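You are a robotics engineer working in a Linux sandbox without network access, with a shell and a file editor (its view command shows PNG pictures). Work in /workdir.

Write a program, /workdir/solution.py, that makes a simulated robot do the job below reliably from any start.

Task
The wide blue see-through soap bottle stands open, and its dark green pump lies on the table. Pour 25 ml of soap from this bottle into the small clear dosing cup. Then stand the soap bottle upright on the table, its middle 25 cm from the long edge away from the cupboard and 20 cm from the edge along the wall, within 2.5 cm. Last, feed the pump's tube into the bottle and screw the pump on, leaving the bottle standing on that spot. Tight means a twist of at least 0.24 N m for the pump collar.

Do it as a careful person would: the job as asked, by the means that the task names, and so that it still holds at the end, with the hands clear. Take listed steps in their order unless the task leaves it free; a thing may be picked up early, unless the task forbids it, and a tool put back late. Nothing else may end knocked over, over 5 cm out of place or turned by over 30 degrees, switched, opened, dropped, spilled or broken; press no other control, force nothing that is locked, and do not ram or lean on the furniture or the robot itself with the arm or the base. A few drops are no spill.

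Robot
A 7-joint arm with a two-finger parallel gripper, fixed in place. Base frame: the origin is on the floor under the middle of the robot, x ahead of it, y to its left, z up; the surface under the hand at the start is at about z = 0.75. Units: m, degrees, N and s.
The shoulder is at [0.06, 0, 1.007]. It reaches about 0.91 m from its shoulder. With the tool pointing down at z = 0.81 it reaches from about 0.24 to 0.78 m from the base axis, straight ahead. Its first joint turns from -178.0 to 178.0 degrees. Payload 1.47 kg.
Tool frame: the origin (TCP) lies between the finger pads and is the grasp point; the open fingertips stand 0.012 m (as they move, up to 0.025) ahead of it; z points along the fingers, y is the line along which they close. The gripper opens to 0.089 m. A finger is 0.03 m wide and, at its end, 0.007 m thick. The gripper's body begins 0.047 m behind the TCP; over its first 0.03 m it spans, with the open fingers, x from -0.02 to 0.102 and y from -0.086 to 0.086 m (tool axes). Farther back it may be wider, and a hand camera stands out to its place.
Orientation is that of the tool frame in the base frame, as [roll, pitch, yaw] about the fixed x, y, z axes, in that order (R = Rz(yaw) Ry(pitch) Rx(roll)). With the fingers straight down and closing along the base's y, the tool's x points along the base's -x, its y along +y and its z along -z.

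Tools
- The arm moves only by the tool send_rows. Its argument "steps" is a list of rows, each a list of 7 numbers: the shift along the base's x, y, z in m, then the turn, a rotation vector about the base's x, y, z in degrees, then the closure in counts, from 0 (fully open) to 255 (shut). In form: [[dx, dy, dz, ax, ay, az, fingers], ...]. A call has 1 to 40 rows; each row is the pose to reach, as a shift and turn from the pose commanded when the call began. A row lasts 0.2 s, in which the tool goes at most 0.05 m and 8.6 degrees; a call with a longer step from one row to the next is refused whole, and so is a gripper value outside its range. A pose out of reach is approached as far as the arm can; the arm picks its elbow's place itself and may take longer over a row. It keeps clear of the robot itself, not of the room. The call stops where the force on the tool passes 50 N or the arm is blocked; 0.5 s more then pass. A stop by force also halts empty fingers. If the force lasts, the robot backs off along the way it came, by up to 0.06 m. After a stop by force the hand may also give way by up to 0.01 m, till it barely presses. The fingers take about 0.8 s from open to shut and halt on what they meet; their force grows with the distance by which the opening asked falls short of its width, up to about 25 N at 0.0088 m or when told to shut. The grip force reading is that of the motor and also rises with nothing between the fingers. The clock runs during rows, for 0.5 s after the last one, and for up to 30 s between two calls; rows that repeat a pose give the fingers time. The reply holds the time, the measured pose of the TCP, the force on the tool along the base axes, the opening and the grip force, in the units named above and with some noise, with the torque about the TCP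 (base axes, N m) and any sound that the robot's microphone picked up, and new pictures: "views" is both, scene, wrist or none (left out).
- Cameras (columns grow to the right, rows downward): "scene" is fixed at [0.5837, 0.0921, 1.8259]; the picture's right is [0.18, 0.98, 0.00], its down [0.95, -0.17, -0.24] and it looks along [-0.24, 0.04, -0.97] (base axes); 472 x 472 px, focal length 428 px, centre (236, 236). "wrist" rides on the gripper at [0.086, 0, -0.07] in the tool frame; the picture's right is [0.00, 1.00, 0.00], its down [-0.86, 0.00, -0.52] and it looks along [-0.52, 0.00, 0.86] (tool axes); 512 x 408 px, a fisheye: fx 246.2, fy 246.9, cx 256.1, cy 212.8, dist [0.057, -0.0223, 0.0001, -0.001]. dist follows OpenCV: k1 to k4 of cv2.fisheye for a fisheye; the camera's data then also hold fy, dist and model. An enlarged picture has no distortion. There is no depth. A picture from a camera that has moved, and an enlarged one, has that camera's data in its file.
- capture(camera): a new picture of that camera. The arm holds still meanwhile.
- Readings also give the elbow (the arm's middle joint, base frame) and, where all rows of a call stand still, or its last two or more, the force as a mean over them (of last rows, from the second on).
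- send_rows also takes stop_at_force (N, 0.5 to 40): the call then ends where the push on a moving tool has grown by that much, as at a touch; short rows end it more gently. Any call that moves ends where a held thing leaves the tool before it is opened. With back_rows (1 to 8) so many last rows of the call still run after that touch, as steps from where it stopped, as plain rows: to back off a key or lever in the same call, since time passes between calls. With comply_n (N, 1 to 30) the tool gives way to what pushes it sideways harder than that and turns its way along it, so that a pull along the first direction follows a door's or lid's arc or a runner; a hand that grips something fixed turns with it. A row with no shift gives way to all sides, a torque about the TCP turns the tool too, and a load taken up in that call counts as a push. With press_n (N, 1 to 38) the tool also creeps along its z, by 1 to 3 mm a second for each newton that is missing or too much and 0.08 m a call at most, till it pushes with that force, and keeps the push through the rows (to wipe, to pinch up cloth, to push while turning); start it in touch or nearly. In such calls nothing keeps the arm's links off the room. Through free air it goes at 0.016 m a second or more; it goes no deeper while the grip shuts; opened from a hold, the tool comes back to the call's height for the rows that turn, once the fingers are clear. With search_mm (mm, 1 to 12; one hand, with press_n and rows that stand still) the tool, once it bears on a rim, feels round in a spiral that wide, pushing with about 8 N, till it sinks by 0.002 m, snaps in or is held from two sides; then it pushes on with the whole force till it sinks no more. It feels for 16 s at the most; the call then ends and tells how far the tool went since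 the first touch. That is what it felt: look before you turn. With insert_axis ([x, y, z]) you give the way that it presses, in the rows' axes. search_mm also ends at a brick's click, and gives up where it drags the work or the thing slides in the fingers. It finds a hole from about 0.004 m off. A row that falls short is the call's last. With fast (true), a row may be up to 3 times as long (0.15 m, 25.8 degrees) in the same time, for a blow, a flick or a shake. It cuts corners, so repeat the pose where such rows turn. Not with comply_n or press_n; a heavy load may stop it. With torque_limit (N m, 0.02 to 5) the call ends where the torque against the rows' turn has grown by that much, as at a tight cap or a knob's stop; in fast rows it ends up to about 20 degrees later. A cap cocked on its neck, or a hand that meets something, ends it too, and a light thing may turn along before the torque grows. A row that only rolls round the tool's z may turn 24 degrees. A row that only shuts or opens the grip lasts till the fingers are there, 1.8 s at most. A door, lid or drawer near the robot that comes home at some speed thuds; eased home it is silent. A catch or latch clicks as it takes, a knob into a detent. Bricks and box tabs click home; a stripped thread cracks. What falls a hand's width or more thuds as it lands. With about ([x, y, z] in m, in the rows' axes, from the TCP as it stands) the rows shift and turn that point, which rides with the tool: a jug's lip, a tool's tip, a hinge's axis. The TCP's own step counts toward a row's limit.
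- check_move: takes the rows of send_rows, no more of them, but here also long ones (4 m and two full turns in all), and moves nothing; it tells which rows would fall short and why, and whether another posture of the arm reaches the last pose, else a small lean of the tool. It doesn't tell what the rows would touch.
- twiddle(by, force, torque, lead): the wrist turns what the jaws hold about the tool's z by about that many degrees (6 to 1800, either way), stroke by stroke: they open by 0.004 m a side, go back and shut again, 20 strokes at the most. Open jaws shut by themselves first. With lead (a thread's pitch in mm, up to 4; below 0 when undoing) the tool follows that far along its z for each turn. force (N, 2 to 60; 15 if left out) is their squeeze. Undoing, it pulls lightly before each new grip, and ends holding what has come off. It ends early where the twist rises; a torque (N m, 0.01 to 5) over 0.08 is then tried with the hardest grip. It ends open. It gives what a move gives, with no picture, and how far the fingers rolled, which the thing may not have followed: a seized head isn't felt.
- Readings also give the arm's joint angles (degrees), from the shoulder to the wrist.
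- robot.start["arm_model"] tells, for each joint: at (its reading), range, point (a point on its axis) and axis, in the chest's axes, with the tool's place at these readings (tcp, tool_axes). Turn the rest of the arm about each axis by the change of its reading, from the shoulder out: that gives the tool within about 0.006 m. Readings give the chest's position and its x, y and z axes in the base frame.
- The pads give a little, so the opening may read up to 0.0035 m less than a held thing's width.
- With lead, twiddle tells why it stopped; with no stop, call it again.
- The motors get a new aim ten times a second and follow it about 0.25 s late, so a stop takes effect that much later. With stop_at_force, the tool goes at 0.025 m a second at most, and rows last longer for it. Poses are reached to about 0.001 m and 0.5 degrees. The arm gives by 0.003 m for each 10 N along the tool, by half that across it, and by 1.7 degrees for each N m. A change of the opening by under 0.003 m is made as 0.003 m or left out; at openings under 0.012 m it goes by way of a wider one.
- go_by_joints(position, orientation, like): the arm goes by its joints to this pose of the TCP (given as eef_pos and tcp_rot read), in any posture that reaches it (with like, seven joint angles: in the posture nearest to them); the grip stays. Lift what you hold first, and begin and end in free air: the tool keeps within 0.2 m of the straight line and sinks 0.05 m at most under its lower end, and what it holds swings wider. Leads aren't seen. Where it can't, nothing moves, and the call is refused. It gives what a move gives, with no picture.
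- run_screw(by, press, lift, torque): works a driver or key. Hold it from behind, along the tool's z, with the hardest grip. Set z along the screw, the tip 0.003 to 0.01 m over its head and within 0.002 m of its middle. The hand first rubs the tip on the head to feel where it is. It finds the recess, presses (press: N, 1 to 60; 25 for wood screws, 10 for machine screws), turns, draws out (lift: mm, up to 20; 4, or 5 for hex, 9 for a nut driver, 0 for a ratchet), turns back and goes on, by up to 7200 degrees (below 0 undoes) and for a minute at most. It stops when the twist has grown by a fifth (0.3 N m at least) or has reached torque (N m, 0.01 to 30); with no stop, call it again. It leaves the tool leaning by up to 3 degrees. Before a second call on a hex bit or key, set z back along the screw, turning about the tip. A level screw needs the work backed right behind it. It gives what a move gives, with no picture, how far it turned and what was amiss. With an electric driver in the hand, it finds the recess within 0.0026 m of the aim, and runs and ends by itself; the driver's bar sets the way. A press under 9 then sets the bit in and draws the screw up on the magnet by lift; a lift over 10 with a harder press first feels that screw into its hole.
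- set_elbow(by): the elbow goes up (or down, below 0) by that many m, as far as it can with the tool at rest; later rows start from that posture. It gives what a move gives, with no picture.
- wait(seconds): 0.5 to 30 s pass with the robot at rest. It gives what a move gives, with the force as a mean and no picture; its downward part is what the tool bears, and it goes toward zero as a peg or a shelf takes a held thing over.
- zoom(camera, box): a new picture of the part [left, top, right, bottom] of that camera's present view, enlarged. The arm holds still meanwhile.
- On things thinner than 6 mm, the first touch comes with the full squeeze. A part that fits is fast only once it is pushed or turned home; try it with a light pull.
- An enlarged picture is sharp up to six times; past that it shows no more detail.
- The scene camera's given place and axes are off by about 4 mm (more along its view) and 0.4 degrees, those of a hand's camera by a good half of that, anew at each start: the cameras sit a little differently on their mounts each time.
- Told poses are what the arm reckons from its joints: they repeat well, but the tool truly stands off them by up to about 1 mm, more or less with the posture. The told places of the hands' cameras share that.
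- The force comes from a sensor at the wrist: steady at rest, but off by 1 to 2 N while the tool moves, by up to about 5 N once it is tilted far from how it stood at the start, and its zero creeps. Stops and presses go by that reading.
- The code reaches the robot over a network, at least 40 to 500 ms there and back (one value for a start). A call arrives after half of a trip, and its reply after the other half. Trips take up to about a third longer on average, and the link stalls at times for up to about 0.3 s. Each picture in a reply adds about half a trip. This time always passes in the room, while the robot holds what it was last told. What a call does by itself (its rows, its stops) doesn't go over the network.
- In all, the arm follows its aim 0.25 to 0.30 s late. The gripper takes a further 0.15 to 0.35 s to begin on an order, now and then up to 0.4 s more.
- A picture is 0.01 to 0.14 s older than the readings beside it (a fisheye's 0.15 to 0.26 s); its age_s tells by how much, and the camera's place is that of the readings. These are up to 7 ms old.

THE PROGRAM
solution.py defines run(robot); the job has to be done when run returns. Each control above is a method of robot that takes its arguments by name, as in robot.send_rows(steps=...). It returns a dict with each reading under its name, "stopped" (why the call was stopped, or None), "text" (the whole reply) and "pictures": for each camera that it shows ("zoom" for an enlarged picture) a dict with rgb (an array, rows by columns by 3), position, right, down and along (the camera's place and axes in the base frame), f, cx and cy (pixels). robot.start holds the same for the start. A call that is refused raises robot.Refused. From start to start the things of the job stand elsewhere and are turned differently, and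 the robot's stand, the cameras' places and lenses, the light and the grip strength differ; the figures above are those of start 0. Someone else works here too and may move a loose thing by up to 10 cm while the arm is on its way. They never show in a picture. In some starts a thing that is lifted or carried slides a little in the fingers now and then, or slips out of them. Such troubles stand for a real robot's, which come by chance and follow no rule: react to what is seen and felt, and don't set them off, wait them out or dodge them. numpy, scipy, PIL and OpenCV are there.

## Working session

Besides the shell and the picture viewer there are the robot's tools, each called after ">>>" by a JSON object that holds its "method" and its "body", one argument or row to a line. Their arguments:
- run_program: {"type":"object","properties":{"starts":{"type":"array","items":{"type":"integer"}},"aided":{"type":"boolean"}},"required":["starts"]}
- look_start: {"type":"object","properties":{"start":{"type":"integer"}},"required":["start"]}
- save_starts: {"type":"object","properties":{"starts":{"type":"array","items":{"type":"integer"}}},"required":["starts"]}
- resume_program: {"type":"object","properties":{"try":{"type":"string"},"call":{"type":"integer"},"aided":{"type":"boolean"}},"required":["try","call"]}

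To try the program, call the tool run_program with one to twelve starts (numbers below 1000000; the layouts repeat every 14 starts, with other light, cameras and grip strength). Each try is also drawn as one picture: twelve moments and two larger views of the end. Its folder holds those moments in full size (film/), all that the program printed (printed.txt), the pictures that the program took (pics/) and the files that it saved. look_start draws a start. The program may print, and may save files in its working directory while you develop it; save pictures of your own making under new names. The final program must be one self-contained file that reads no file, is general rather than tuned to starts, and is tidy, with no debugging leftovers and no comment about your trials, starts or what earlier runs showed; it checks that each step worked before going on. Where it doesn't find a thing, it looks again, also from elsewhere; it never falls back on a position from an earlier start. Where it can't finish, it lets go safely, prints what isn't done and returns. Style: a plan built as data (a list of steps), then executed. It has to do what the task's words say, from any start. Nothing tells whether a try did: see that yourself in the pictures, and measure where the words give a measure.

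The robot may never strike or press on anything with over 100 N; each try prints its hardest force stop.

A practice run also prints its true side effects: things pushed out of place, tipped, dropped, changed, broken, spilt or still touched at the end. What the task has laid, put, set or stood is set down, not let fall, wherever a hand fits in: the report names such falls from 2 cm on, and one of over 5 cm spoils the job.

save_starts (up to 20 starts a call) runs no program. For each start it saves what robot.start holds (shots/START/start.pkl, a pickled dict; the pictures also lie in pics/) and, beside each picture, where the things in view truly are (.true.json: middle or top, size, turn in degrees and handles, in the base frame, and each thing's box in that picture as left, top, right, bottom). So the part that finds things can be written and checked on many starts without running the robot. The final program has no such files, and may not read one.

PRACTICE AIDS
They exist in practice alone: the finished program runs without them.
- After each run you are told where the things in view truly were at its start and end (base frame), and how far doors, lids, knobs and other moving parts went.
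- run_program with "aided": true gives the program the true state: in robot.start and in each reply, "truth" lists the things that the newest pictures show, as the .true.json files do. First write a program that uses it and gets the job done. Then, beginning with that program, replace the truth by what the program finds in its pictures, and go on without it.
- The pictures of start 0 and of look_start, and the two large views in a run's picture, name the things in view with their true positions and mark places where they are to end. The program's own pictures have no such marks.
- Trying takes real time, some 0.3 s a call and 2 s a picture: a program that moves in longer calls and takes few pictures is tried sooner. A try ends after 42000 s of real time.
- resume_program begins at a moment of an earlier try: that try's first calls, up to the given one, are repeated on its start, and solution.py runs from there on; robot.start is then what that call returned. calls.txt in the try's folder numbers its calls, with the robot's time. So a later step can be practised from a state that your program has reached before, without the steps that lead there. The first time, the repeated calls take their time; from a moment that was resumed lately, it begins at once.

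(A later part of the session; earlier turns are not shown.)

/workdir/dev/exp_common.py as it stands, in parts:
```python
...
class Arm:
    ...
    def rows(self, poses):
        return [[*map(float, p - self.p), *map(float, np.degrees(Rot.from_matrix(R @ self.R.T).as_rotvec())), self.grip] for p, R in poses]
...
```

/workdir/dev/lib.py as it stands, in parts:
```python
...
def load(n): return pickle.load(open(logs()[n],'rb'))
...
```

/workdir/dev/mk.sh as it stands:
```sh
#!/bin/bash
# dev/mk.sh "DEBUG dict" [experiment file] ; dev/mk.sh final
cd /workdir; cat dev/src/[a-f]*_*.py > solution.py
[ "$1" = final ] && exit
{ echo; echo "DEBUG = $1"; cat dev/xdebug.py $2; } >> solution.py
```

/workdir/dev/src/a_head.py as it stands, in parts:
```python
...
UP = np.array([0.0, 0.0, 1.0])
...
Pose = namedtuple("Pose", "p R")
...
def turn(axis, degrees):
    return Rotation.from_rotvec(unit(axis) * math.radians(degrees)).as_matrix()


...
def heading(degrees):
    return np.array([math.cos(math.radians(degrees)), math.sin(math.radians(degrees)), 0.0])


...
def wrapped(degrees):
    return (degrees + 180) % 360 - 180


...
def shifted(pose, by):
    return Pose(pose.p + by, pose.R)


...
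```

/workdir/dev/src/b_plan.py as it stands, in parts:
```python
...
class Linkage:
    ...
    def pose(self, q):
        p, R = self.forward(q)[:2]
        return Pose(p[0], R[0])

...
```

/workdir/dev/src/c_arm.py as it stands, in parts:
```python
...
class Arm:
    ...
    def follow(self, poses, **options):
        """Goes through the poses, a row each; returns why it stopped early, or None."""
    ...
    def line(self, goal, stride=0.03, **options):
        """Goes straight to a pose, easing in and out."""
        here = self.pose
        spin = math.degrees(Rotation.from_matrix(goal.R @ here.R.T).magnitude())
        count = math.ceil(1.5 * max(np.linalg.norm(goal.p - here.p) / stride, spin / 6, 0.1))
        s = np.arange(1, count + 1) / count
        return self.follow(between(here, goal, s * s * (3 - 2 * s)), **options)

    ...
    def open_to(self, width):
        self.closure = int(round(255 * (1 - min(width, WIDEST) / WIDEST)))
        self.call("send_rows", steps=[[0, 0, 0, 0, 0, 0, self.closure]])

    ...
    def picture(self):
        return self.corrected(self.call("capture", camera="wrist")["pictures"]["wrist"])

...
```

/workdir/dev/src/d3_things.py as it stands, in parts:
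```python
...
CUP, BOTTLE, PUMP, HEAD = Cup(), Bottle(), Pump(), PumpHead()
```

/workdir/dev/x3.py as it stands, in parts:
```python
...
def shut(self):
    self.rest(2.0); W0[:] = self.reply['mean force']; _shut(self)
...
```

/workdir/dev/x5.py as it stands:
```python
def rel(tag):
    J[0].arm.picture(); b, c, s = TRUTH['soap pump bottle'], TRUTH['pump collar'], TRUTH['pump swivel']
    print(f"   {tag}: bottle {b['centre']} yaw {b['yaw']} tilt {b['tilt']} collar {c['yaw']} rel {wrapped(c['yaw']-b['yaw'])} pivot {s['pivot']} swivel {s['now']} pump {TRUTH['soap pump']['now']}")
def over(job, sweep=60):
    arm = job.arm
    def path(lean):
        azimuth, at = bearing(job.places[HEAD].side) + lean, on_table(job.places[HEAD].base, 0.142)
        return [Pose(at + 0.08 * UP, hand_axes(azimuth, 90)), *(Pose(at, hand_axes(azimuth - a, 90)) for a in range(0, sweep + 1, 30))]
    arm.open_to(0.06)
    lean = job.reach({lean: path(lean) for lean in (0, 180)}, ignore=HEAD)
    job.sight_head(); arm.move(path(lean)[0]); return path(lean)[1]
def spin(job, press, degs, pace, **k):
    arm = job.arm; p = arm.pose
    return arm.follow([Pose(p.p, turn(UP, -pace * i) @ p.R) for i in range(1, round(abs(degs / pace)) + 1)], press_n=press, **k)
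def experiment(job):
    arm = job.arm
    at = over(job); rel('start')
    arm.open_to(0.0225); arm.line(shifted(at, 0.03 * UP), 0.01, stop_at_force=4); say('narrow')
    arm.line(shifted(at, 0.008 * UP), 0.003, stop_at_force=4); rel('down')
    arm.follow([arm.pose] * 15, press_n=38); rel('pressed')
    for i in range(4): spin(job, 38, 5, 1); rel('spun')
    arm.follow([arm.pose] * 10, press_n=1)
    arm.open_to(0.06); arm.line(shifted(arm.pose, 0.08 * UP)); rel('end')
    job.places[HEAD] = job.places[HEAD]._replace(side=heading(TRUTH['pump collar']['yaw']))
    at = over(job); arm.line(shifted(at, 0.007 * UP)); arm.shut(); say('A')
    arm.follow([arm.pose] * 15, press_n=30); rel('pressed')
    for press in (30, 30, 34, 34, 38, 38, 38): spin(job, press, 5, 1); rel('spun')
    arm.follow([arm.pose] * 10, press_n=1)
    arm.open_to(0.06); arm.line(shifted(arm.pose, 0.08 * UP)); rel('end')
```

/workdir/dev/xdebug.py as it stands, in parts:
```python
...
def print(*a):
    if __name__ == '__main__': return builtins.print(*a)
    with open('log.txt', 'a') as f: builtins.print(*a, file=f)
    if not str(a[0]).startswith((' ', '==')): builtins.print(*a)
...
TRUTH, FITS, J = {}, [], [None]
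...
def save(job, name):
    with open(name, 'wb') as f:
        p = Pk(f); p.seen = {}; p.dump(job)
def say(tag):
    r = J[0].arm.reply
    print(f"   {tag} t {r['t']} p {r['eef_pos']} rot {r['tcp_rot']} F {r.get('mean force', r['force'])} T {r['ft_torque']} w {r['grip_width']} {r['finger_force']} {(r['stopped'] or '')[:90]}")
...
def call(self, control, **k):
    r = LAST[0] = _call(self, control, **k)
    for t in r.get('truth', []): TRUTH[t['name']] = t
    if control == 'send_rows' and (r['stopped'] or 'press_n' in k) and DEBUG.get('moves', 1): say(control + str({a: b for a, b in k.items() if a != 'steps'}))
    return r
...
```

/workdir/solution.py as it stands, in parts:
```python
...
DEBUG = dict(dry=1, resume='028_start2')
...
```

```bash
cd /workdir && cut -c1-170 runs/030_start2/log.txt | sed 's/send_rows//' | head -50
```

```text
      fit soap bottle s 0.47 moved [ 2.3  3.1 -0.5] err [-3.  -0.6 -3.4] 0.8s
      fit pump's head s 0.61 moved [ 2.1 -0.7 -4.1] err [-0.8 -1.3 -1.5] side -29 ax [ 0.  0. -1.] 0.3s
   start: bottle [0.539, 0.451, 0.817] yaw 142.0 tilt 0 collar -30.0 rel -172.0 pivot [0.539, 0.451, 0.89] swivel -0.0 pump -0.0
   narrow t 258.0 p [0.5388, 0.4498, 0.9223] rot [-179.9, 0.1, -29.5] F [-0.2, 0.6, 0.1] T [-0.1, -0.03, 0.01] w 0.0228 0.1 
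   {'stop_at_force': 4} t 260.2 p [0.5388, 0.4502, 0.9126] rot [180.0, -0.3, -29.6] F [-0.1, 1.0, 0.7] T [-0.11, -0.04, 0.01] w 0.0228 0.4 stopped in row 8: the 
   down: bottle [0.539, 0.451, 0.817] yaw 142.0 tilt 0 collar -30.0 rel -172.0 pivot [0.539, 0.451, 0.89] swivel -0.0 pump -0.0
   {'press_n': 38} t 264.0 p [0.5419, 0.4525, 0.8826] rot [-178.3, -0.4, -29.4] F [-3.72, -3.14, 24.89] T [0.27, -0.17, 0.05] w 0.0545 19.2 
   pressed: bottle [0.544, 0.458, 0.818] yaw 142.0 tilt 2 collar -30.0 rel -172.0 pivot [0.545, 0.46, 0.891] swivel -0.0 pump -0.0
   {'press_n': 38} t 265.7 p [0.5447, 0.4579, 0.88] rot [-176.1, -0.5, -33.8] F [-2.3, 1.7, 34.4] T [0.74, -0.29, 0.09] w 0.0568 17.1 
   spun: bottle [0.545, 0.46, 0.819] yaw 140.0 tilt 4 collar -32.0 rel -172.0 pivot [0.548, 0.464, 0.891] swivel -0.0 pump -0.0
   {'press_n': 38} t 267.9 p [0.5453, 0.4597, 0.8809] rot [-175.9, 0.1, -38.9] F [-0.3, -0.3, 2.9] T [-0.14, -0.11, -0.01] w 0.0545 18.4 stopped in row 5: the ar
   spun: bottle [0.548, 0.464, 0.818] yaw 138.0 tilt 2 collar -34.0 rel -172.0 pivot [0.55, 0.466, 0.891] swivel -2.8 pump -0.0
   {'press_n': 38} t 269.7 p [0.5504, 0.468, 0.8777] rot [-173.1, 0.4, -43.5] F [-2.1, 0.3, 27.8] T [0.37, -0.32, 0.09] w 0.0584 16.5 
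   spun: bottle [0.551, 0.469, 0.818] yaw 133.0 tilt 4 collar -39.0 rel -172.0 pivot [0.554, 0.472, 0.891] swivel -3.1 pump 0.0019
   {'press_n': 38} t 271.1 p [0.552, 0.4701, 0.8799] rot [-172.5, 0.4, -45.2] F [-0.8, -0.2, 4.2] T [-0.2, 0.05, -0.01] w 0.0551 18.0 stopped in row 4: the held 
   spun: bottle [0.557, 0.475, 0.817] yaw 132.0 tilt 0 collar -40.0 rel -172.0 pivot [0.557, 0.475, 0.89] swivel -3.3 pump -0.0
   {'press_n': 1} t 273.9 p [0.5513, 0.4696, 0.8807] rot [-173.0, 0.4, -45.2] F [-0.94, 0.05, 2.05] T [-0.28, 0.11, -0.01] w 0.0548 18.4 
   end: bottle [0.557, 0.475, 0.817] yaw 132.0 tilt 0 collar -40.0 rel -172.0 pivot [0.557, 0.475, 0.89] swivel -3.3 pump -0.0
      fit soap bottle s 0.10 moved [15.   7.9  3.5] err [ -6.  -16.6   0.1] 0.8s
```

```bash
cd /workdir && python3 - <<'E'
s=open('dev/x5.py').read()
s=s[:s.index('def experiment')]+'''def experiment(job):
    arm = job.arm
    at = over(job); arm.line(shifted(at, 0.006 * UP)); arm.shut(); say('A')
    arm.follow([arm.pose] * 15, press_n=26); rel('pressed')
    for press in (26, 26, 30, 30, 34, 34, 38, 38, 38): spin(job, press, 5, 1); rel('spun')
    arm.follow([arm.pose] * 10, press_n=1)
    arm.open_to(0.06); arm.line(shifted(arm.pose, 0.08 * UP)); rel('end')
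'''
open('dev/x5.py','w').write(s)
E
dev/mk.sh "dict(dry=1, resume='028_start2')" dev/x5.py; python3 -c "import solution"
```

```text
(no output)
```

>>> {"method": "resume_program", "body": {
  "try": "028_start2",
  "call": 150,
  "aided": true
}}

```text
start 2: the program ran to its end; ended at 282 s after 30 calls; force stops 0; side effects: none; picture: runs/031_start2/film.png
truly, at the start (base frame, m): soap pump bottle middle [0.521, 0.189, 0.817], turned -136.0 degrees; dosing cup middle [0.529, 0.003, 0.774], turned 134.0 degrees; table top top [0.75, 0.025, 0.75], turned 0.0 degrees; jar lid middle [0.64, -0.15, 0.779], turned 0.0 degrees; travel jar middle [0.64, -0.15, 0.766], turned 0.0 degrees; soap pump middle [0.706, 0.201, 0.76], slid to -0.0 (shut 0.0, open 0.011); pump swivel middle [0.703, 0.222, 0.763], turned to -0.0 degrees (shut 0.0, open 360.0); pump collar middle [0.704, 0.289, 0.771], turned 0.0 degrees; bottle cap middle [0.65, -0.28, 0.831], turned -85.0 degrees
truly, at the end (base frame, m): soap pump bottle middle [0.539, 0.451, 0.817], turned 112.0 degrees; dosing cup middle [0.529, 0.003, 0.774], turned 134.0 degrees; table top top [0.75, 0.025, 0.75], turned 0.0 degrees; soap pump middle [0.541, 0.447, 0.913], slid to -0.0 (shut 0.0, open 0.011); pump swivel middle [0.539, 0.451, 0.893], turned to -0.0 degrees (shut 0.0, open 360.0); pump collar middle [0.539, 0.451, 0.825], turned -63.0 degrees; white spray button middle [0.623, 0.496, 0.859], slid to -0.0 (shut 0.0, open 0.005); spray hood middle [0.623, 0.496, 0.856], turned -25.0 degrees; spray top middle [0.623, 0.496, 0.803], turned -25.0 degrees; blue spray button middle [0.685, 0.486, 0.874], slid to -0.0 (shut 0.0, open 0.005); spray top middle [0.685,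 0.486, 0.811], turned 20.0 degrees; slim spray bottle middle [0.623, 0.496, 0.795], turned -25.0 degrees; tall spray bottle middle [0.685, 0.486, 0.803], turned 20.0 degrees
truly, parts that move: soap pump slides from 0 (shut) to 11 (open) mm: -0 at the start, -0 to -0 on the way, -0 at the end; pump swivel turns from 0 (shut) to 360 (open) degrees: -0 at the start, -0 to -0 on the way, -0 at the end; white spray button slides from 0 (shut) to 5 (open) mm: -0 at the start, -0 to -0 on the way, -0 at the end; blue spray button slides from 0 (shut) to 5 (open) mm: -0 at the start, -0 to -0 on the way, -0 at the end
```

```bash
cd /workdir && cut -c1-170 runs/031_start2/log.txt | sed 's/send_rows//' | head -50
```

```text
      fit soap bottle s 0.47 moved [ 2.3  3.1 -0.5] err [-3.  -0.6 -3.4] 0.8s
      fit pump's head s 0.61 moved [ 2.1 -0.7 -4.1] err [-0.8 -1.3 -1.5] side -29 ax [ 0.  0. -1.] 0.4s
   A t 257.1 p [0.539, 0.4496, 0.8978] rot [180.0, 0.1, -29.5] F [-0.04, 0.8, -0.04] T [-0.13, 0.0, 0.01] w 0.0271 27.3 
   {'press_n': 26} t 260.7 p [0.5413, 0.452, 0.8972] rot [-179.2, -0.5, -29.5] F [-3.96, -2.91, 22.08] T [-0.32, 0.24, 0.01] w 0.0271 27.0 
   pressed: bottle [0.541, 0.453, 0.817] yaw 142.0 tilt 0 collar -30.0 rel -172.0 pivot [0.541, 0.453, 0.89] swivel -0.0 pump -0.0
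   {'press_n': 26} t 262.4 p [0.5417, 0.4535, 0.8967] rot [-178.8, -0.5, -34.0] F [-2.9, -0.9, 25.6] T [-0.18, 0.08, 0.19] w 0.0271 28.1 
   spun: bottle [0.541, 0.454, 0.817] yaw 139.0 tilt 0 collar -34.0 rel -173.0 pivot [0.541, 0.454, 0.89] swivel -0.0 pump -0.0
   {'press_n': 26} t 264.1 p [0.5422, 0.4541, 0.8964] rot [-178.7, -0.7, -39.0] F [-1.6, -0.3, 25.9] T [-0.21, 0.04, 0.2] w 0.0277 27.6 
   spun: bottle [0.542, 0.455, 0.817] yaw 136.0 tilt 0 collar -38.0 rel -174.0 pivot [0.542, 0.455, 0.89] swivel -0.0 pump -0.0
   {'press_n': 30} t 265.9 p [0.5425, 0.4541, 0.8941] rot [-178.5, -0.2, -43.9] F [-1.7, 0.5, 27.7] T [-0.25, 0.04, 0.23] w 0.0281 27.2 
   spun: bottle [0.542, 0.455, 0.817] yaw 135.0 tilt 0 collar -40.0 rel -175.0 pivot [0.542, 0.455, 0.89] swivel -0.0 pump -0.0
   {'press_n': 30} t 267.6 p [0.5426, 0.4542, 0.8881] rot [-178.5, 0.0, -49.1] F [-1.9, 0.9, 25.3] T [-0.17, 0.05, 0.08] w 0.0281 27.8 
   spun: bottle [0.542, 0.455, 0.817] yaw 134.0 tilt 0 collar -40.0 rel -174.0 pivot [0.542, 0.455, 0.89] swivel -0.0 pump -0.0
   {'press_n': 34} t 269.4 p [0.5436, 0.4543, 0.8848] rot [-178.8, -0.3, -53.7] F [-0.8, 0.1, 33.1] T [-0.47, 0.33, 0.22] w 0.0281 27.9 
   spun: bottle [0.543, 0.455, 0.817] yaw 132.0 tilt 0 collar -43.0 rel -175.0 pivot [0.543, 0.455, 0.89] swivel -0.0 pump -0.0
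   {'press_n': 34} t 271.1 p [0.5446, 0.4538, 0.8848] rot [-178.8, -0.2, -58.8] F [-0.4, -1.3, 34.3] T [-0.48, 0.35, 0.29] w 0.0281 27.2 
   spun: bottle [0.544, 0.455, 0.817] yaw 127.0 tilt 0 collar -48.0 rel -175.0 pivot [0.544, 0.455, 0.89] swivel -0.0 pump -0.0
   {'press_n': 38} t 273.0 p [0.5454, 0.4536, 0.8846] rot [-178.7, 0.1, -63.8] F [-0.2, -1.6, 37.8] T [-0.48, 0.51, 0.22] w 0.0281 27.9 
   spun: bottle [0.545, 0.455, 0.817] yaw 122.0 tilt 0 collar -53.0 rel -175.0 pivot [0.545, 0.455, 0.89] swivel -0.0 pump -0.0
   {'press_n': 38} t 274.7 p [0.546, 0.4528, 0.8845] rot [-178.8, 0.1, -69.0] F [-0.7, -2.7, 38.2] T [-0.69, 0.51, 0.33] w 0.0281 28.0 
   spun: bottle [0.546, 0.454, 0.817] yaw 117.0 tilt 0 collar -58.0 rel -175.0 pivot [0.546, 0.454, 0.89] swivel -0.0 pump -0.0
   {'press_n': 38} t 276.5 p [0.5461, 0.4525, 0.8844] rot [-178.8, 0.3, -73.7] F [-0.5, -3.5, 38.5] T [-0.64, 0.55, 0.32] w 0.0281 28.0 
   spun: bottle [0.546, 0.454, 0.817] yaw 113.0 tilt 0 collar -62.0 rel -175.0 pivot [0.546, 0.454, 0.89] swivel -0.0 pump -0.0
   {'press_n': 1} t 279.2 p [0.5394, 0.4498, 0.8853] rot [-179.7, 0.0, -74.3] F [1.68, 0.86, 8.67] T [-0.01, -0.06, -0.03] w 0.0281 28.0 
   end: bottle [0.539, 0.451, 0.817] yaw 112.0 tilt 0 collar -63.0 rel -175.0 pivot [0.539, 0.451, 0.89] swivel -0.0 pump -0.0
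```

```bash
cd /workdir && grep -n "329.7" runs/028_start2/calls.txt; python3 - <<'E'
s=open('dev/x5.py').read()
s=s[:s.index('def experiment')]+'''def creep(job, press, step, n, tag):
    arm = job.arm; DEBUG['moves'] = 0; out = []; y0 = arm.reply['tcp_rot'][2]; z0 = arm.pose.p[2]
    for i in range(n):
        spin(job, press, abs(step), step); out.append(f"{wrapped(arm.reply['tcp_rot'][2] - y0):.1f}:{arm.reply['ft_torque'][2]:.2f}")
    print('   ', tag, ' '.join(out), f"dz {(arm.pose.p[2]-z0)*1000:.1f}"); rel(tag)
def regrip(job, dz):
    arm = job.arm
    if arm.closure == 255:
        arm.follow([arm.pose] * 10, press_n=1); arm.open_to(0.06); arm.line(shifted(arm.pose, 0.08 * UP))
    arm.picture(); job.places[HEAD] = job.places[HEAD]._replace(side=heading(TRUTH['pump collar']['yaw']))
    at = over(job); arm.line(shifted(at, dz * UP)); arm.shut()
def experiment(job):
    arm = job.arm; DEBUG['fits'] = 0
    regrip(job, 0.004); arm.follow([arm.pose] * 15, press_n=24); rel('pressed')
    creep(job, 24, -0.25, 24, 'undo')
    creep(job, 24, -2, 4, 'undo')
    creep(job, 24, 1, 10, 'redo')
    creep(job, 24, 0.5, 24, 'redo')
    creep(job, 24, -0.25, 24, 'undo')
    creep(job, 24, 1, 10, 'redo')
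    for press in (34, 38, 38): spin(job, press, 5, 1); say('hard'); rel('spun')
    regrip(job, 0.004); arm.follow([arm.pose] * 15, press_n=26); rel('pressed')
    creep(job, 26, -0.25, 30, 'undo')
    regrip(job, 0.004)
'''
open('dev/x5.py','w').write(s)
E
dev/mk.sh "dict(dry=1, resume='028_start2')" dev/x5.py; python3 -c "import solution"
```

```text
199:199 329.7 s wait
```

>>> {"method": "resume_program", "body": {
  "try": "028_start2",
  "call": 150,
  "aided": true
}}

```text
start 2: the program ran to its end; ended at 399 s after 170 calls; force stops 0; side effects: soap bottle/cap is still touched; picture: runs/032_start2/film.png
truly, at the start (base frame, m): soap pump bottle middle [0.521, 0.189, 0.817], turned -136.0 degrees; dosing cup middle [0.529, 0.003, 0.774], turned 134.0 degrees; table top top [0.75, 0.025, 0.75], turned 0.0 degrees; jar lid middle [0.64, -0.15, 0.779], turned 0.0 degrees; travel jar middle [0.64, -0.15, 0.766], turned 0.0 degrees; soap pump middle [0.706, 0.201, 0.76], slid to -0.0 (shut 0.0, open 0.011); pump swivel middle [0.703, 0.222, 0.763], turned to -0.0 degrees (shut 0.0, open 360.0); pump collar middle [0.704, 0.289, 0.771], turned 0.0 degrees; bottle cap middle [0.65, -0.28, 0.831], turned -85.0 degrees
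truly, at the end (base frame, m): soap pump bottle middle [0.538, 0.447, 0.817], turned 127.0 degrees; dosing cup middle [0.529, 0.003, 0.774], turned 134.0 degrees; table top top [0.75, 0.025, 0.75], turned 0.0 degrees; pump swivel middle [0.538, 0.447, 0.893], turned to -0.0 degrees (shut 0.0, open 360.0); soap pump middle [0.54, 0.444, 0.913], slid to -0.0 (shut 0.0, open 0.011); pump collar middle [0.538, 0.447, 0.826], turned -47.0 degrees; white spray button middle [0.623, 0.496, 0.859], slid to -0.0 (shut 0.0, open 0.005); spray hood middle [0.623, 0.496, 0.856], turned -25.0 degrees; spray top middle [0.623, 0.496, 0.803], turned -25.0 degrees; slim spray bottle middle [0.623, 0.496, 0.795], turned -25.0 degrees; blue spray button middle [0.685, 0.486, 0.874], slid to -0.0 (shut 0.0, open 0.005); spray top middle [0.685, 0.486, 0.811], turned 20.0 degrees; tall spray bottle middle [0.685, 0.486, 0.803], turned 20.0 degrees
truly, parts that move: soap pump slides from 0 (shut) to 11 (open) mm: -0 at the start, -0 to -0 on the way, -0 at the end; pump swivel turns from 0 (shut) to 360 (open) degrees: -0 at the start, -0 to -0 on the way, -0 at the end; white spray button slides from 0 (shut) to 5 (open) mm: -0 at the start, -0 to -0 on the way, -0 at the end; blue spray button slides from 0 (shut) to 5 (open) mm: -0 at the start, -0 to -0 on the way, -0 at the end
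```

```bash
cd /workdir && cut -c1-420 runs/032_start2/log.txt | sed 's/send_rows//' | head -50
```

```text
   {'press_n': 24} t 260.4 p [0.5404, 0.4516, 0.8957] rot [-179.4, -0.4, -29.4] F [-4.33, -2.83, 20.73] T [-0.4, 0.26, 0.0] w 0.0271 28.0 
   pressed: bottle [0.54, 0.452, 0.817] yaw 142.0 tilt 0 collar -30.0 rel -172.0 pivot [0.54, 0.452, 0.89] swivel -0.0 pump -0.0
    undo 0.3:-0.10 0.3:-0.08 0.7:-0.09 1.1:-0.08 1.2:-0.06 1.4:-0.13 1.5:-0.10 1.7:-0.13 1.9:-0.12 2.0:-0.10 2.4:-0.13 2.7:-0.10 3.0:-0.18 3.0:-0.16 3.2:-0.19 3.9:-0.04 4.1:-0.18 4.1:-0.17 4.2:-0.20 4.9:-0.20 4.9:-0.17 5.0:-0.19 5.6:-0.21 5.7:-0.18 dz -0.5
   undo: bottle [0.542, 0.453, 0.817] yaw 147.0 tilt 0 collar -25.0 rel -172.0 pivot [0.542, 0.453, 0.89] swivel -0.0 pump -0.0
    undo 1.7:-0.22 4.0:-0.21 6.1:-0.17 8.1:-0.14 dz 0.2
   undo: bottle [0.543, 0.453, 0.817] yaw 150.0 tilt 0 collar -17.0 rel -167.0 pivot [0.543, 0.453, 0.89] swivel -0.0 pump -0.0
    redo -0.4:0.10 -1.2:0.12 -2.6:0.11 -3.4:0.16 -4.5:0.16 -5.4:0.19 -6.2:0.19 -7.4:0.19 -8.3:0.19 -9.4:0.20 dz -1.1
   redo: bottle [0.543, 0.454, 0.817] yaw 149.0 tilt 0 collar -24.0 rel -173.0 pivot [0.543, 0.454, 0.89] swivel -0.0 pump -0.0
    redo -0.2:0.19 -0.9:0.21 -1.5:0.18 -1.8:0.16 -2.4:0.22 -2.9:0.22 -3.5:0.22 -3.6:0.21 -4.2:0.24 -4.8:0.21 -5.4:0.23 -6.0:0.23 -6.1:0.21 -6.7:0.23 -7.2:0.24 -7.9:0.23 -8.5:0.24 -8.5:0.21 -9.2:0.22 -9.8:0.23 -10.4:0.24 -11.0:0.22 -11.2:0.20 -11.8:0.23 dz -0.9
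   redo: bottle [0.544, 0.454, 0.817] yaw 141.0 tilt 0 collar -34.0 rel -175.0 pivot [0.544, 0.454, 0.89] swivel -0.0 pump -0.0
    undo 0.0:0.21 0.0:0.05 0.0:0.05 0.3:-0.08 0.6:-0.16 0.6:-0.13 1.0:-0.15 1.0:-0.14 1.2:-0.15 1.2:-0.14 1.8:-0.19 1.9:-0.16 2.2:-0.17 2.8:-0.19 2.8:-0.16 2.9:-0.14 3.5:-0.20 3.6:-0.17 3.7:-0.18 4.3:-0.20 4.4:-0.17 4.4:-0.15 4.6:-0.17 5.2:-0.21 dz -1.0
   undo: bottle [0.543, 0.454, 0.817] yaw 143.0 tilt 0 collar -31.0 rel -174.0 pivot [0.543, 0.454, 0.89] swivel -0.0 pump -0.0
    redo -0.3:0.12 -1.3:0.24 -2.4:0.21 -3.0:0.23 -4.1:0.24 -5.3:0.21 -5.9:0.24 -7.0:0.24 -8.2:0.21 -9.4:0.20 dz -0.5
   redo: bottle [0.544, 0.454, 0.817] yaw 135.0 tilt 0 collar -39.0 rel -174.0 pivot [0.544, 0.454, 0.89] swivel -0.0 pump -0.0
   hard t 341.9 p [0.5446, 0.4526, 0.8851] rot [-178.7, -0.4, -45.8] F [0.0, -1.8, 30.7] T [-0.61, 0.3, 0.26] w 0.0277 27.8 
   spun: bottle [0.545, 0.453, 0.817] yaw 131.0 tilt 0 collar -44.0 rel -175.0 pivot [0.545, 0.453, 0.89] swivel -0.0 pump -0.0
   hard t 343.7 p [0.5456, 0.4533, 0.8848] rot [-178.7, -0.3, -50.6] F [-0.8, -1.8, 37.4] T [-0.63, 0.32, 0.31] w 0.0277 27.7 
   spun: bottle [0.546, 0.454, 0.817] yaw 126.0 tilt 0 collar -48.0 rel -174.0 pivot [0.546, 0.454, 0.89] swivel -0.0 pump -0.0
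   hard t 345.4 p [0.5466, 0.4529, 0.8849] rot [-178.5, -0.2, -55.6] F [0.4, -2.7, 38.7] T [-0.8, 0.37, 0.31] w 0.0277 27.5 
   spun: bottle [0.547, 0.453, 0.817] yaw 121.0 tilt 0 collar -53.0 rel -174.0 pivot [0.547, 0.453, 0.89] swivel -0.0 pump -0.0
   pressed: bottle [0.541, 0.45, 0.817] yaw 120.0 tilt 0 collar -54.0 rel -174.0 pivot [0.541, 0.45, 0.89] swivel -0.0 pump -0.0
    undo 0.0:-0.01 0.4:-0.07 0.4:-0.05 0.7:-0.09 0.8:-0.06 1.1:-0.05 1.4:-0.11 1.5:-0.08 2.0:-0.11 2.1:-0.08 2.4:-0.08 2.6:-0.11 2.7:-0.08 2.9:-0.09 3.1:-0.16 3.8:-0.13 3.8:-0.10 3.9:-0.09 4.1:-0.16 4.2:-0.18 4.8:-0.20 4.9:-0.17 5.5:-0.20 5.6:-0.18 5.6:-0.15 5.7:-0.20 6.2:-0.21 6.3:-0.17 6.8:-0.23 6.8:-0.20 dz -0.5
   undo: bottle [0.543, 0.452, 0.817] yaw 127.0 tilt 0 collar -48.0 rel -175.0 pivot [0.543, 0.452, 0.89] swivel -0.0 pump -0.0
```

```bash
cd /workdir && python3 - <<'E'
s=open('dev/x5.py').read()
s=s[:s.index('def experiment')]+'''def fine(job, tag):
    arm = job.arm; m = DEBUG.get('moves', 1); DEBUG['moves'] = 0; v = []; b = []
    arm.follow([arm.pose] * 12, press_n=1); z = arm.pose.p[2]; arm.picture()
    for i in range(8):
        p = arm.pose; arm.follow([Pose(p.p, turn(UP, 1.38) @ p.R)])
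        v.append(wrapped(TRUTH['pump collar']['yaw'] - TRUTH['soap pump bottle']['yaw'] + 90) - 90); b.append(TRUTH['soap pump bottle']['yaw'])
    print(f"   {tag}: rel {np.mean(v):.2f} (turned {b[-1]-b[0]}) z {z} w {arm.opening} at {TRUTH['soap pump bottle']['centre']}"); DEBUG['moves'] = m
def experiment(job):
    arm = job.arm; DEBUG['fits'] = DEBUG['moves'] = 0
    regrip(job, 0.004); fine(job, 'start')
    for i in range(3):
        arm.follow([arm.pose] * 8, press_n=18); spin(job, 18, 40, 10, torque_limit=0.09); fine(job, 'M1')
    regrip(job, 0.004)
    for i in range(3):
        arm.follow([arm.pose] * 12, press_n=18); spin(job, 18, 24, 24); say('M2'); fine(job, 'M2 18')
    regrip(job, 0.004)
    for i in range(3):
        arm.follow([arm.pose] * 12, press_n=24); spin(job, 24, 24, 24); say('M2'); fine(job, 'M2 24')
    regrip(job, 0.004)
    for i in range(3):
        arm.follow([arm.pose] * 12, press_n=30); spin(job, 30, 24, 24); say('M2'); fine(job, 'M2 30')
'''
open('dev/x5.py','w').write(s)
E
dev/mk.sh "dict(dry=1, resume='028_start2')" dev/x5.py; python3 -c "import solution"
```

```text
(no output)
```

>>> {"method": "resume_program", "body": {
  "try": "028_start2",
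  "call": 150,
  "aided": true
}}

```text
start 2: the program ran to its end; ended at 470 s after 192 calls; force stops 0; side effects: soap bottle is still touched; soap bottle/cap is still touched; picture: runs/033_start2/film.png
truly, at the start (base frame, m): soap pump bottle middle [0.521, 0.189, 0.817], turned -136.0 degrees; dosing cup middle [0.529, 0.003, 0.774], turned 134.0 degrees; table top top [0.75, 0.025, 0.75], turned 0.0 degrees; jar lid middle [0.64, -0.15, 0.779], turned 0.0 degrees; travel jar middle [0.64, -0.15, 0.766], turned 0.0 degrees; soap pump middle [0.706, 0.201, 0.76], slid to -0.0 (shut 0.0, open 0.011); pump swivel middle [0.703, 0.222, 0.763], turned to -0.0 degrees (shut 0.0, open 360.0); pump collar middle [0.704, 0.289, 0.771], turned 0.0 degrees; bottle cap middle [0.65, -0.28, 0.831], turned -85.0 degrees
truly, at the end (base frame, m): soap pump bottle middle [0.545, 0.451, 0.817], turned 54.0 degrees; dosing cup middle [0.529, 0.003, 0.774], turned 134.0 degrees; table top top [0.75, 0.025, 0.75], turned 0.0 degrees; pump swivel middle [0.546, 0.452, 0.893], turned to -0.0 degrees (shut 0.0, open 360.0); pump collar middle [0.545, 0.451, 0.825], turned -123.0 degrees; soap pump middle [0.543, 0.448, 0.913], slid to -0.0 (shut 0.0, open 0.011); white spray button middle [0.623, 0.496, 0.859], slid to -0.0 (shut 0.0, open 0.005); spray hood middle [0.623, 0.496, 0.856], turned -25.0 degrees; spray top middle [0.623, 0.496, 0.803], turned -25.0 degrees; slim spray bottle middle [0.623, 0.496, 0.795], turned -25.0 degrees; blue spray button middle [0.685, 0.486, 0.874], slid to -0.0 (shut 0.0, open 0.005); spray top middle [0.685, 0.486, 0.811], turned 20.0 degrees; tall spray bottle middle [0.685, 0.486, 0.803], turned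 20.0 degrees
truly, parts that move: soap pump slides from 0 (shut) to 11 (open) mm: -0 at the start, -0 to -0 on the way, -0 at the end; pump swivel turns from 0 (shut) to 360 (open) degrees: -0 at the start, -0 to -0 on the way, -0 at the end; white spray button slides from 0 (shut) to 5 (open) mm: -0 at the start, -0 to -0 on the way, -0 at the end; blue spray button slides from 0 (shut) to 5 (open) mm: -0 at the start, -0 to -0 on the way, -0 at the end
```

```bash
cd /workdir && cut -c1-150 runs/033_start2/log.txt | sed 's/send_rows//' | head -50
```

```text
   start: rel -172.12 (turned 10.0) z 0.8967 w 0.0271 at [0.538, 0.45, 0.817]
   M1: rel -173.25 (turned 10.0) z 0.896 w 0.0271 at [0.542, 0.452, 0.817]
   M1: rel -173.88 (turned 10.0) z 0.8957 w 0.0277 at [0.544, 0.454, 0.817]
   M1: rel -174.12 (turned 10.0) z 0.8955 w 0.0277 at [0.546, 0.456, 0.817]
   M2 t 321.5 p [0.5488, 0.4565, 0.8957] rot [-179.4, -0.5, -32.9] F [0.1, 0.1, 15.8] T [-0.25, 0.13, 0.13] w 0.0271 28.1 
   M2 18: rel -174.50 (turned 9.0) z 0.8962 w 0.0271 at [0.546, 0.454, 0.817]
   M2 t 335.5 p [0.5493, 0.4568, 0.896] rot [-179.4, -0.3, -46.1] F [0.2, -0.3, 15.9] T [-0.27, -0.08, 0.16] w 0.0271 27.8 
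   M2 18: rel -174.88 (turned 10.0) z 0.896 w 0.0271 at [0.546, 0.454, 0.817]
   M2 t 349.3 p [0.5489, 0.4559, 0.8959] rot [-179.3, -0.2, -58.9] F [1.1, 0.0, 16.2] T [-0.26, 0.2, 0.14] w 0.0271 27.8 
   M2 18: rel -175.12 (turned 9.0) z 0.896 w 0.0271 at [0.545, 0.454, 0.817]
   M2 t 375.4 p [0.5493, 0.4566, 0.8965] rot [-179.1, 0.5, -71.9] F [0.2, 0.1, 21.2] T [-0.22, 0.05, 0.19] w 0.0271 27.6 
   M2 24: rel -175.50 (turned 10.0) z 0.8969 w 0.0271 at [0.546, 0.453, 0.817]
   M2 t 389.0 p [0.5483, 0.4568, 0.8957] rot [-179.2, 0.9, -84.9] F [-0.2, 1.0, 21.5] T [-0.11, 0.1, 0.2] w 0.0271 27.6 
   M2 24: rel -176.25 (turned 10.0) z 0.8958 w 0.0271 at [0.546, 0.453, 0.817]
   M2 t 402.6 p [0.5488, 0.4556, 0.8954] rot [-179.6, 1.0, -97.9] F [0.1, -0.3, 21.7] T [-0.17, 0.08, 0.19] w 0.0271 27.9 
   M2 24: rel -176.12 (turned 10.0) z 0.8955 w 0.0271 at [0.545, 0.453, 0.817]
   M2 t 433.1 p [0.5502, 0.4567, 0.8955] rot [179.5, -1.5, 71.3] F [-1.5, 0.4, 26.7] T [-0.02, 0.03, 0.2] w 0.0271 27.5 
   M2 30: rel -176.38 (turned 10.0) z 0.8955 w 0.0271 at [0.546, 0.453, 0.817]
   M2 t 446.8 p [0.5485, 0.4551, 0.8849] rot [179.9, -1.2, 58.6] F [-0.8, -0.1, 22.6] T [-0.11, 0.0, 0.23] w 0.0271 27.8 
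   M2 30: rel -177.00 (turned 10.0) z 0.8852 w 0.0271 at [0.546, 0.452, 0.817]
   M2 t 460.4 p [0.5497, 0.4552, 0.8847] rot [179.9, -1.2, 45.5] F [-1.5, -1.3, 28.2] T [-0.28, 0.11, 0.27] w 0.0271 27.8 
   M2 30: rel -177.12 (turned 9.0) z 0.8853 w 0.0271 at [0.545, 0.451, 0.817]
```

```bash
cd /workdir && grep -n " 223.4" runs/028_start2/calls.txt; python3 - <<'E'
s=open('dev/x5.py').read()
s=s[:s.index('def experiment')]+'''def relnow(): return wrapped(TRUTH['pump collar']['yaw'] - TRUTH['soap pump bottle']['yaw'] + 90) - 90
def experiment(job):
    arm = job.arm; DEBUG['fits'] = DEBUG['moves'] = 0; data = []
    regrip(job, 0.004); arm.picture()
    arm.follow([arm.pose] * 15, press_n=24); spin(job, 24, relnow() + 145, 4)
    def sweep(n, step):
        for i in range(n):
            spin(job, 24, abs(step), step); r = arm.reply
            data.append([step, relnow(), TRUTH['soap pump bottle']['yaw'], r['tcp_rot'][2], r['ft_torque'][2], *r['force'], arm.pose.p[2]])
    while relnow() > -168: sweep(1, 0.7)
    while relnow() < -148: sweep(1, -0.7)
    sweep(65, 0.7)
    np.save('data.npy', data); fine(job, 'end')
'''
open('dev/x5.py','w').write(s)
E
dev/mk.sh "dict(dry=1, resume='028_start2')" dev/x5.py; python3 -c "import solution"
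```

```text
136:136 223.4 s wait
```

>>> {"method": "resume_program", "body": {
  "try": "028_start2",
  "call": 136,
  "aided": true
}}

```text
start 2: the program ran to its end; ended at 372 s after 166 calls; force stops 0; side effects: soap bottle/cap is still touched; picture: runs/034_start2/film.png
truly, at the start (base frame, m): soap pump bottle middle [0.521, 0.189, 0.817], turned -136.0 degrees; dosing cup middle [0.529, 0.003, 0.774], turned 134.0 degrees; table top top [0.75, 0.025, 0.75], turned 0.0 degrees; jar lid middle [0.64, -0.15, 0.779], turned 0.0 degrees; travel jar middle [0.64, -0.15, 0.766], turned 0.0 degrees; soap pump middle [0.706, 0.201, 0.76], slid to -0.0 (shut 0.0, open 0.011); pump swivel middle [0.703, 0.222, 0.763], turned to -0.0 degrees (shut 0.0, open 360.0); pump collar middle [0.704, 0.289, 0.771], turned 0.0 degrees; bottle cap middle [0.65, -0.28, 0.831], turned -85.0 degrees
truly, at the end (base frame, m): soap pump bottle middle [0.535, 0.444, 0.817], turned 131.0 degrees; dosing cup middle [0.529, 0.003, 0.774], turned 134.0 degrees; table top top [0.75, 0.025, 0.75], turned 0.0 degrees; pump swivel middle [0.535, 0.445, 0.893], turned to -0.0 degrees (shut 0.0, open 360.0); soap pump middle [0.538, 0.442, 0.913], slid to -0.0 (shut 0.0, open 0.011); pump collar middle [0.535, 0.444, 0.825], turned -43.0 degrees; white spray button middle [0.623, 0.496, 0.859], slid to -0.0 (shut 0.0, open 0.005); spray hood middle [0.623, 0.496, 0.856], turned -25.0 degrees; spray top middle [0.623, 0.496, 0.803], turned -25.0 degrees; slim spray bottle middle [0.623, 0.496, 0.795], turned -25.0 degrees; blue spray button middle [0.685, 0.486, 0.874], slid to -0.0 (shut 0.0, open 0.005); spray top middle [0.685, 0.486, 0.811],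 turned 20.0 degrees; tall spray bottle middle [0.685, 0.486, 0.803], turned 20.0 degrees
truly, parts that move: soap pump slides from 0 (shut) to 11 (open) mm: -0 at the start, -0 to -0 on the way, -0 at the end; pump swivel turns from 0 (shut) to 360 (open) degrees: -0 at the start, -0 to -0 on the way, -0 at the end; white spray button slides from 0 (shut) to 5 (open) mm: -0 at the start, -0 to -0 on the way, -0 at the end; blue spray button slides from 0 (shut) to 5 (open) mm: -0 at the start, -0 to -0 on the way, -0 at the end
```

```bash
cd /workdir && cat runs/034_start2/log.txt; python3 - <<'E'
import numpy as np
d=np.load('runs/034_start2/data.npy'); seg=np.cumsum(np.r_[0,np.diff(np.sign(d[:,0]))!=0])
for s in np.unique(seg):
    e=d[seg==s]; print('seg',s,' '.join(f"{r:.0f}:{e[e[:,1]==r,4].mean():.3f}({(e[:,1]==r).sum()})" for r in dict.fromkeys(e[:,1])), 'bottle',e[0,2],e[-1,2])
E
```

```text
   end: rel -174.50 (turned 9.0) z 0.8905 w 0.0277 at [0.535, 0.444, 0.817]
seg 0 -140:0.020(1) -141:0.030(2) -142:0.040(1) -143:0.040(2) -144:0.030(1) -145:0.030(2) -146:0.030(1) -147:0.020(1) -148:0.030(1) -149:0.040(4) -150:0.030(1) -151:0.040(1) -152:0.030(2) -153:0.030(1) -154:0.000(2) -155:0.030(1) -156:0.020(1) -157:0.035(2) -158:0.040(1) -159:0.035(2) -160:0.040(1) -161:0.035(2) -162:0.040(1) -163:0.043(3) -164:0.060(1) -165:0.060(3) -166:0.072(4) -167:0.073(3) -168:0.120(1) bottle 141.0 135.0
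seg 1 -167:-0.100(3) -166:-0.105(2) -165:-0.080(1) -164:-0.070(2) -163:-0.050(1) -162:-0.040(1) -161:-0.030(2) -160:-0.050(2) -159:-0.050(1) -158:-0.050(1) -157:-0.045(2) -156:-0.040(1) -155:-0.040(1) -154:-0.050(2) -153:-0.050(2) -152:-0.050(1) -151:-0.050(2) -150:-0.040(1) -149:-0.050(1) -148:-0.050(1) bottle 135.0 136.0
seg 2 -149:0.030(2) -150:0.040(2) -151:0.030(1) -152:0.040(1) -153:0.040(2) -154:0.040(1) -155:0.040(2) -156:0.040(1) -157:0.035(2) -158:0.040(1) -159:0.040(1) -160:0.030(1) -161:0.035(2) -162:0.040(1) -163:0.040(2) -164:0.060(1) -165:0.075(2) -166:0.085(2) -167:0.107(3) -168:0.120(1) -169:0.145(2) -170:0.160(1) -171:0.177(4) -172:0.158(9) -173:0.189(7) -174:0.211(8) -175:0.213(3) bottle 136.0 120.0
```

```bash
cd /workdir && python3 - <<'E'
s=open('dev/x5.py').read()
s=s[:s.index('def experiment')]+'''def flick(job, a, n=1):
    arm = job.arm
    for i in range(n):
        p = arm.pose; st = arm.follow([Pose(p.p, turn(UP, -a) @ p.R)] * 2, fast=True)
        if st: print('   ', st[:100])
def experiment(job):
    arm = job.arm; DEBUG['fits'] = DEBUG['moves'] = 0
    print('   limits', arm.linkage.limits[6])
    for press, a, n in ((18, 25, 2), (18, 50, 1), (18, 70, 1), (22, 70, 1)):
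        for rep in range(2):
            regrip(job, 0.005, a * n + 30)
            arm.follow([arm.pose] * 12, press_n=press); t = arm.reply['t']; flick(job, a, n); say(f'flick {arm.reply["t"] - t:.1f}'); fine(job, f'{press} {a} {n}')
'''
s=s.replace("def regrip(job, dz):","def regrip(job, dz, sweep=60):").replace("at = over(job); arm.line(shifted(at, dz","at = over(job, sweep); arm.line(shifted(at, dz")
open('dev/x5.py','w').write(s)
E
dev/mk.sh "dict(dry=1, resume='028_start2')" dev/x5.py; python3 -c "import solution"
```

```text
(no output)
```

>>> {"method": "resume_program", "body": {
  "try": "028_start2",
  "call": 150,
  "aided": true
}}

```text
start 2: the program crashed; ended at 319 s after 56 calls; force stops 0; side effects: soap bottle/cap is still touched; picture: runs/035_start2/film.png
truly, at the start (base frame, m): soap pump bottle middle [0.521, 0.189, 0.817], turned -136.0 degrees; dosing cup middle [0.529, 0.003, 0.774], turned 134.0 degrees; table top top [0.75, 0.025, 0.75], turned 0.0 degrees; jar lid middle [0.64, -0.15, 0.779], turned 0.0 degrees; travel jar middle [0.64, -0.15, 0.766], turned 0.0 degrees; soap pump middle [0.706, 0.201, 0.76], slid to -0.0 (shut 0.0, open 0.011); pump swivel middle [0.703, 0.222, 0.763], turned to -0.0 degrees (shut 0.0, open 360.0); pump collar middle [0.704, 0.289, 0.771], turned 0.0 degrees; bottle cap middle [0.65, -0.28, 0.831], turned -85.0 degrees
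truly, at the end (base frame, m): soap pump bottle middle [0.541, 0.45, 0.817], turned 67.0 degrees; dosing cup middle [0.529, 0.003, 0.774], turned 134.0 degrees; table top top [0.75, 0.025, 0.75], turned 0.0 degrees; pump swivel middle [0.541, 0.45, 0.893], turned to -0.0 degrees (shut 0.0, open 360.0); soap pump middle [0.54, 0.446, 0.913], slid to -0.0 (shut 0.0, open 0.011); pump collar middle [0.541, 0.45, 0.825], turned -107.0 degrees; white spray button middle [0.623, 0.496, 0.859], slid to -0.0 (shut 0.0, open 0.005); spray hood middle [0.623, 0.496, 0.856], turned -25.0 degrees; spray top middle [0.623, 0.496, 0.803], turned -25.0 degrees; slim spray bottle middle [0.623, 0.496, 0.795], turned -25.0 degrees; blue spray button middle [0.685, 0.486, 0.874], slid to -0.0 (shut 0.0, open 0.005); spray top middle [0.685, 0.486, 0.811], turned 20.0 degrees; tall spray bottle middle [0.685, 0.486, 0.803], turned 20.0 degrees
truly, parts that move: soap pump slides from 0 (shut) to 11 (open) mm: -0 at the start, -0 to -0 on the way, -0 at the end; pump swivel turns from 0 (shut) to 360 (open) degrees: -0 at the start, -0 to -0 on the way, -0 at the end; white spray button slides from 0 (shut) to 5 (open) mm: -0 at the start, -0 to -0 on the way, -0 at the end; blue spray button slides from 0 (shut) to 5 (open) mm: -0 at the start, -0 to -0 on the way, -0 at the end
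Traceback (most recent call last):
  File "solution.py", line 1360, in run
    if 'experiment' in globals() and not DEBUG.get('stop'): return experiment(job)
                                                                   ~~~~~~~~~~^^^^^
  File "solution.py", line 1447, in experiment
    arm.follow([arm.pose] * 12, press_n=press); t = arm.reply['t']; flick(job, a, n); say(f'flick {arm.reply["t"] - t:.1f}'); fine(job, f'{press} {a} {n}')
                                                                    ~~~~~^^^^^^^^^^^
  File "solution.py", line 1439, in flick
    p = arm.pose; st = arm.follow([Pose(p.p, turn(UP, -a) @ p.R)] * 2, fast=True)
                       ~~~~~~~~~~^^^^^^^^^^^^^^^^^^^^^^^^^^^^^^^^^^^^^^^^^^^^^^^^
  File "solution.py", line 361, in follow
    stopped = self.call("send_rows", steps=rows, **options)["stopped"]
              ~~~~~~~~~^^^^^^^^^^^^^^^^^^^^^^^^^^^^^^^^^^^^
  File "solution.py", line 1307, in call
    r = LAST[0] = _call(self, control, **k)
                  ~~~~~^^^^^^^^^^^^^^^^^^^^
  File "solution.py", line 350, in call
    reply = getattr(self.robot, control)(**arguments)
Refused: row 1 steps farther than a row can; nothing moved
```

```bash
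cd /workdir && cut -c1-150 runs/035_start2/log.txt | head -50
```

```text
   limits [-175.  175.]
   flick 2.1 t 261.7 p [0.5417, 0.4514, 0.8969] rot [-179.2, 0.2, -79.1] F [-1.3, -0.4, 15.2] T [-0.21, -0.13, 0.09] w 0.0271 28.3 
   18 25 2: rel -173.38 (turned 10.0) z 0.8972 w 0.0271 at [0.538, 0.45, 0.817]
   flick 2.1 t 293.3 p [0.5425, 0.4494, 0.8967] rot [179.6, -1.0, 61.9] F [-0.5, 0.5, 16.1] T [-0.07, -0.06, 0.16] w 0.0271 28.0 
   18 25 2: rel -173.62 (turned 10.0) z 0.8967 w 0.0271 at [0.54, 0.449, 0.817]
```

```bash
cd /workdir && python3 - <<'E'
s=open('dev/x5.py').read()
s=s[:s.index('def experiment')]+'''def rows(job, press, angles, **k):
    arm = job.arm; p = arm.pose
    st = arm.follow([Pose(p.p, turn(UP, -a) @ p.R) for a in angles], press_n=press, **k)
    if st: print('   ', st[:80])
def loosen(job):
    arm = job.arm; arm.picture(); n = 0
    while relnow() < -169 and n < 16:
        if n == 0: arm.follow([arm.pose] * 12, press_n=25)
        spin(job, 25, 8 if relnow() < -173 else 3, -8 if relnow() < -173 else -3); n += 1
    print('    loosened', relnow(), n)
def experiment(job):
    arm = job.arm; DEBUG['fits'] = DEBUG['moves'] = 0
    V = dict(slow=np.arange(1, 41) * 3, mid=np.arange(1, 13) * 10, quick=np.arange(1, 6) * 24, stopgo=np.repeat(np.arange(1, 14) * 9, 3))
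    for name, angles in V.items():
        regrip(job, 0.006, 150)
        arm.follow([arm.pose] * 12, press_n=22); rows(job, 22, angles); say(name); fine(job, name); loosen(job)
'''
open('dev/x5.py','w').write(s)
E
dev/mk.sh "dict(dry=1, resume='028_start2')" dev/x5.py; python3 -c "import solution"
```

```text
(no output)
```

>>> {"method": "resume_program", "body": {
  "try": "028_start2",
  "call": 150,
  "aided": true
}}

```text
start 2: the program ran to its end; ended at 433 s after 151 calls; force stops 0; side effects: soap bottle is still touched; soap bottle/cap is still touched; picture: runs/036_start2/film.png
truly, at the start (base frame, m): soap pump bottle middle [0.521, 0.189, 0.817], turned -136.0 degrees; dosing cup middle [0.529, 0.003, 0.774], turned 134.0 degrees; table top top [0.75, 0.025, 0.75], turned 0.0 degrees; jar lid middle [0.64, -0.15, 0.779], turned 0.0 degrees; travel jar middle [0.64, -0.15, 0.766], turned 0.0 degrees; soap pump middle [0.706, 0.201, 0.76], slid to -0.0 (shut 0.0, open 0.011); pump swivel middle [0.703, 0.222, 0.763], turned to -0.0 degrees (shut 0.0, open 360.0); pump collar middle [0.704, 0.289, 0.771], turned 0.0 degrees; bottle cap middle [0.65, -0.28, 0.831], turned -85.0 degrees
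truly, at the end (base frame, m): soap pump bottle middle [0.539, 0.46, 0.817], turned 115.0 degrees; dosing cup middle [0.529, 0.003, 0.774], turned 134.0 degrees; table top top [0.75, 0.025, 0.75], turned 0.0 degrees; pump swivel middle [0.539, 0.46, 0.893], turned to -0.0 degrees (shut 0.0, open 360.0); pump collar middle [0.539, 0.46, 0.825], turned -63.0 degrees; soap pump middle [0.541, 0.456, 0.913], slid to -0.0 (shut 0.0, open 0.011); white spray button middle [0.623, 0.496, 0.859], slid to -0.0 (shut 0.0, open 0.005); spray hood middle [0.623, 0.496, 0.856], turned -25.0 degrees; spray top middle [0.623, 0.496, 0.803], turned -25.0 degrees; slim spray bottle middle [0.623, 0.496, 0.795], turned -25.0 degrees; blue spray button middle [0.685, 0.486, 0.874], slid to -0.0 (shut 0.0, open 0.005); spray top middle [0.685, 0.486, 0.811], turned 20.0 degrees; tall spray bottle middle [0.685, 0.486, 0.803], turned 20.0 degrees
truly, parts that move: soap pump slides from 0 (shut) to 11 (open) mm: -0 at the start, -0 to -0 on the way, -0 at the end; pump swivel turns from 0 (shut) to 360 (open) degrees: -0 at the start, -0 to -0 on the way, -0 at the end; white spray button slides from 0 (shut) to 5 (open) mm: -0 at the start, -0 to -0 on the way, -0 at the end; blue spray button slides from 0 (shut) to 5 (open) mm: -0 at the start, -0 to -0 on the way, -0 at the end
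```

```bash
cd /workdir && cut -c1-150 runs/036_start2/log.txt | head -50
```

```text
   slow t 272.8 p [0.544, 0.4535, 0.8964] rot [-179.7, -1.7, 29.7] F [0.1, 1.5, 21.6] T [-0.25, -0.08, 0.19] w 0.0277 28.2 
   slow: rel -174.88 (turned 9.0) z 0.8964 w 0.0277 at [0.541, 0.45, 0.817]
    loosened -166.0 9
   mid t 311.7 p [0.5445, 0.4531, 0.8955] rot [-179.1, -0.9, -23.6] F [1.0, 0.4, 21.2] T [-0.17, -0.1, 0.21] w 0.0277 28.3 
   mid: rel -177.12 (turned 10.0) z 0.8955 w 0.0277 at [0.541, 0.45, 0.817]
    loosened -177.0 16
   quick t 355.5 p [0.5457, 0.4521, 0.8972] rot [-179.0, -1.3, -15.2] F [1.8, -0.3, 20.7] T [-0.16, -0.14, 0.17] w 0.0271 28.0 
   quick: rel -176.88 (turned 10.0) z 0.8974 w 0.0271 at [0.544, 0.449, 0.817]
    loosened -177.0 16
   stopgo t 406.3 p [0.5432, 0.4549, 0.8945] rot [-178.7, -0.9, -11.9] F [0.94, 0.71, 21.74] T [-0.22, -0.13, 0.17] w 0.0277 27.5 
   stopgo: rel -178.38 (turned 9.0) z 0.8948 w 0.0277 at [0.541, 0.452, 0.817]
    loosened -178.0 16
```

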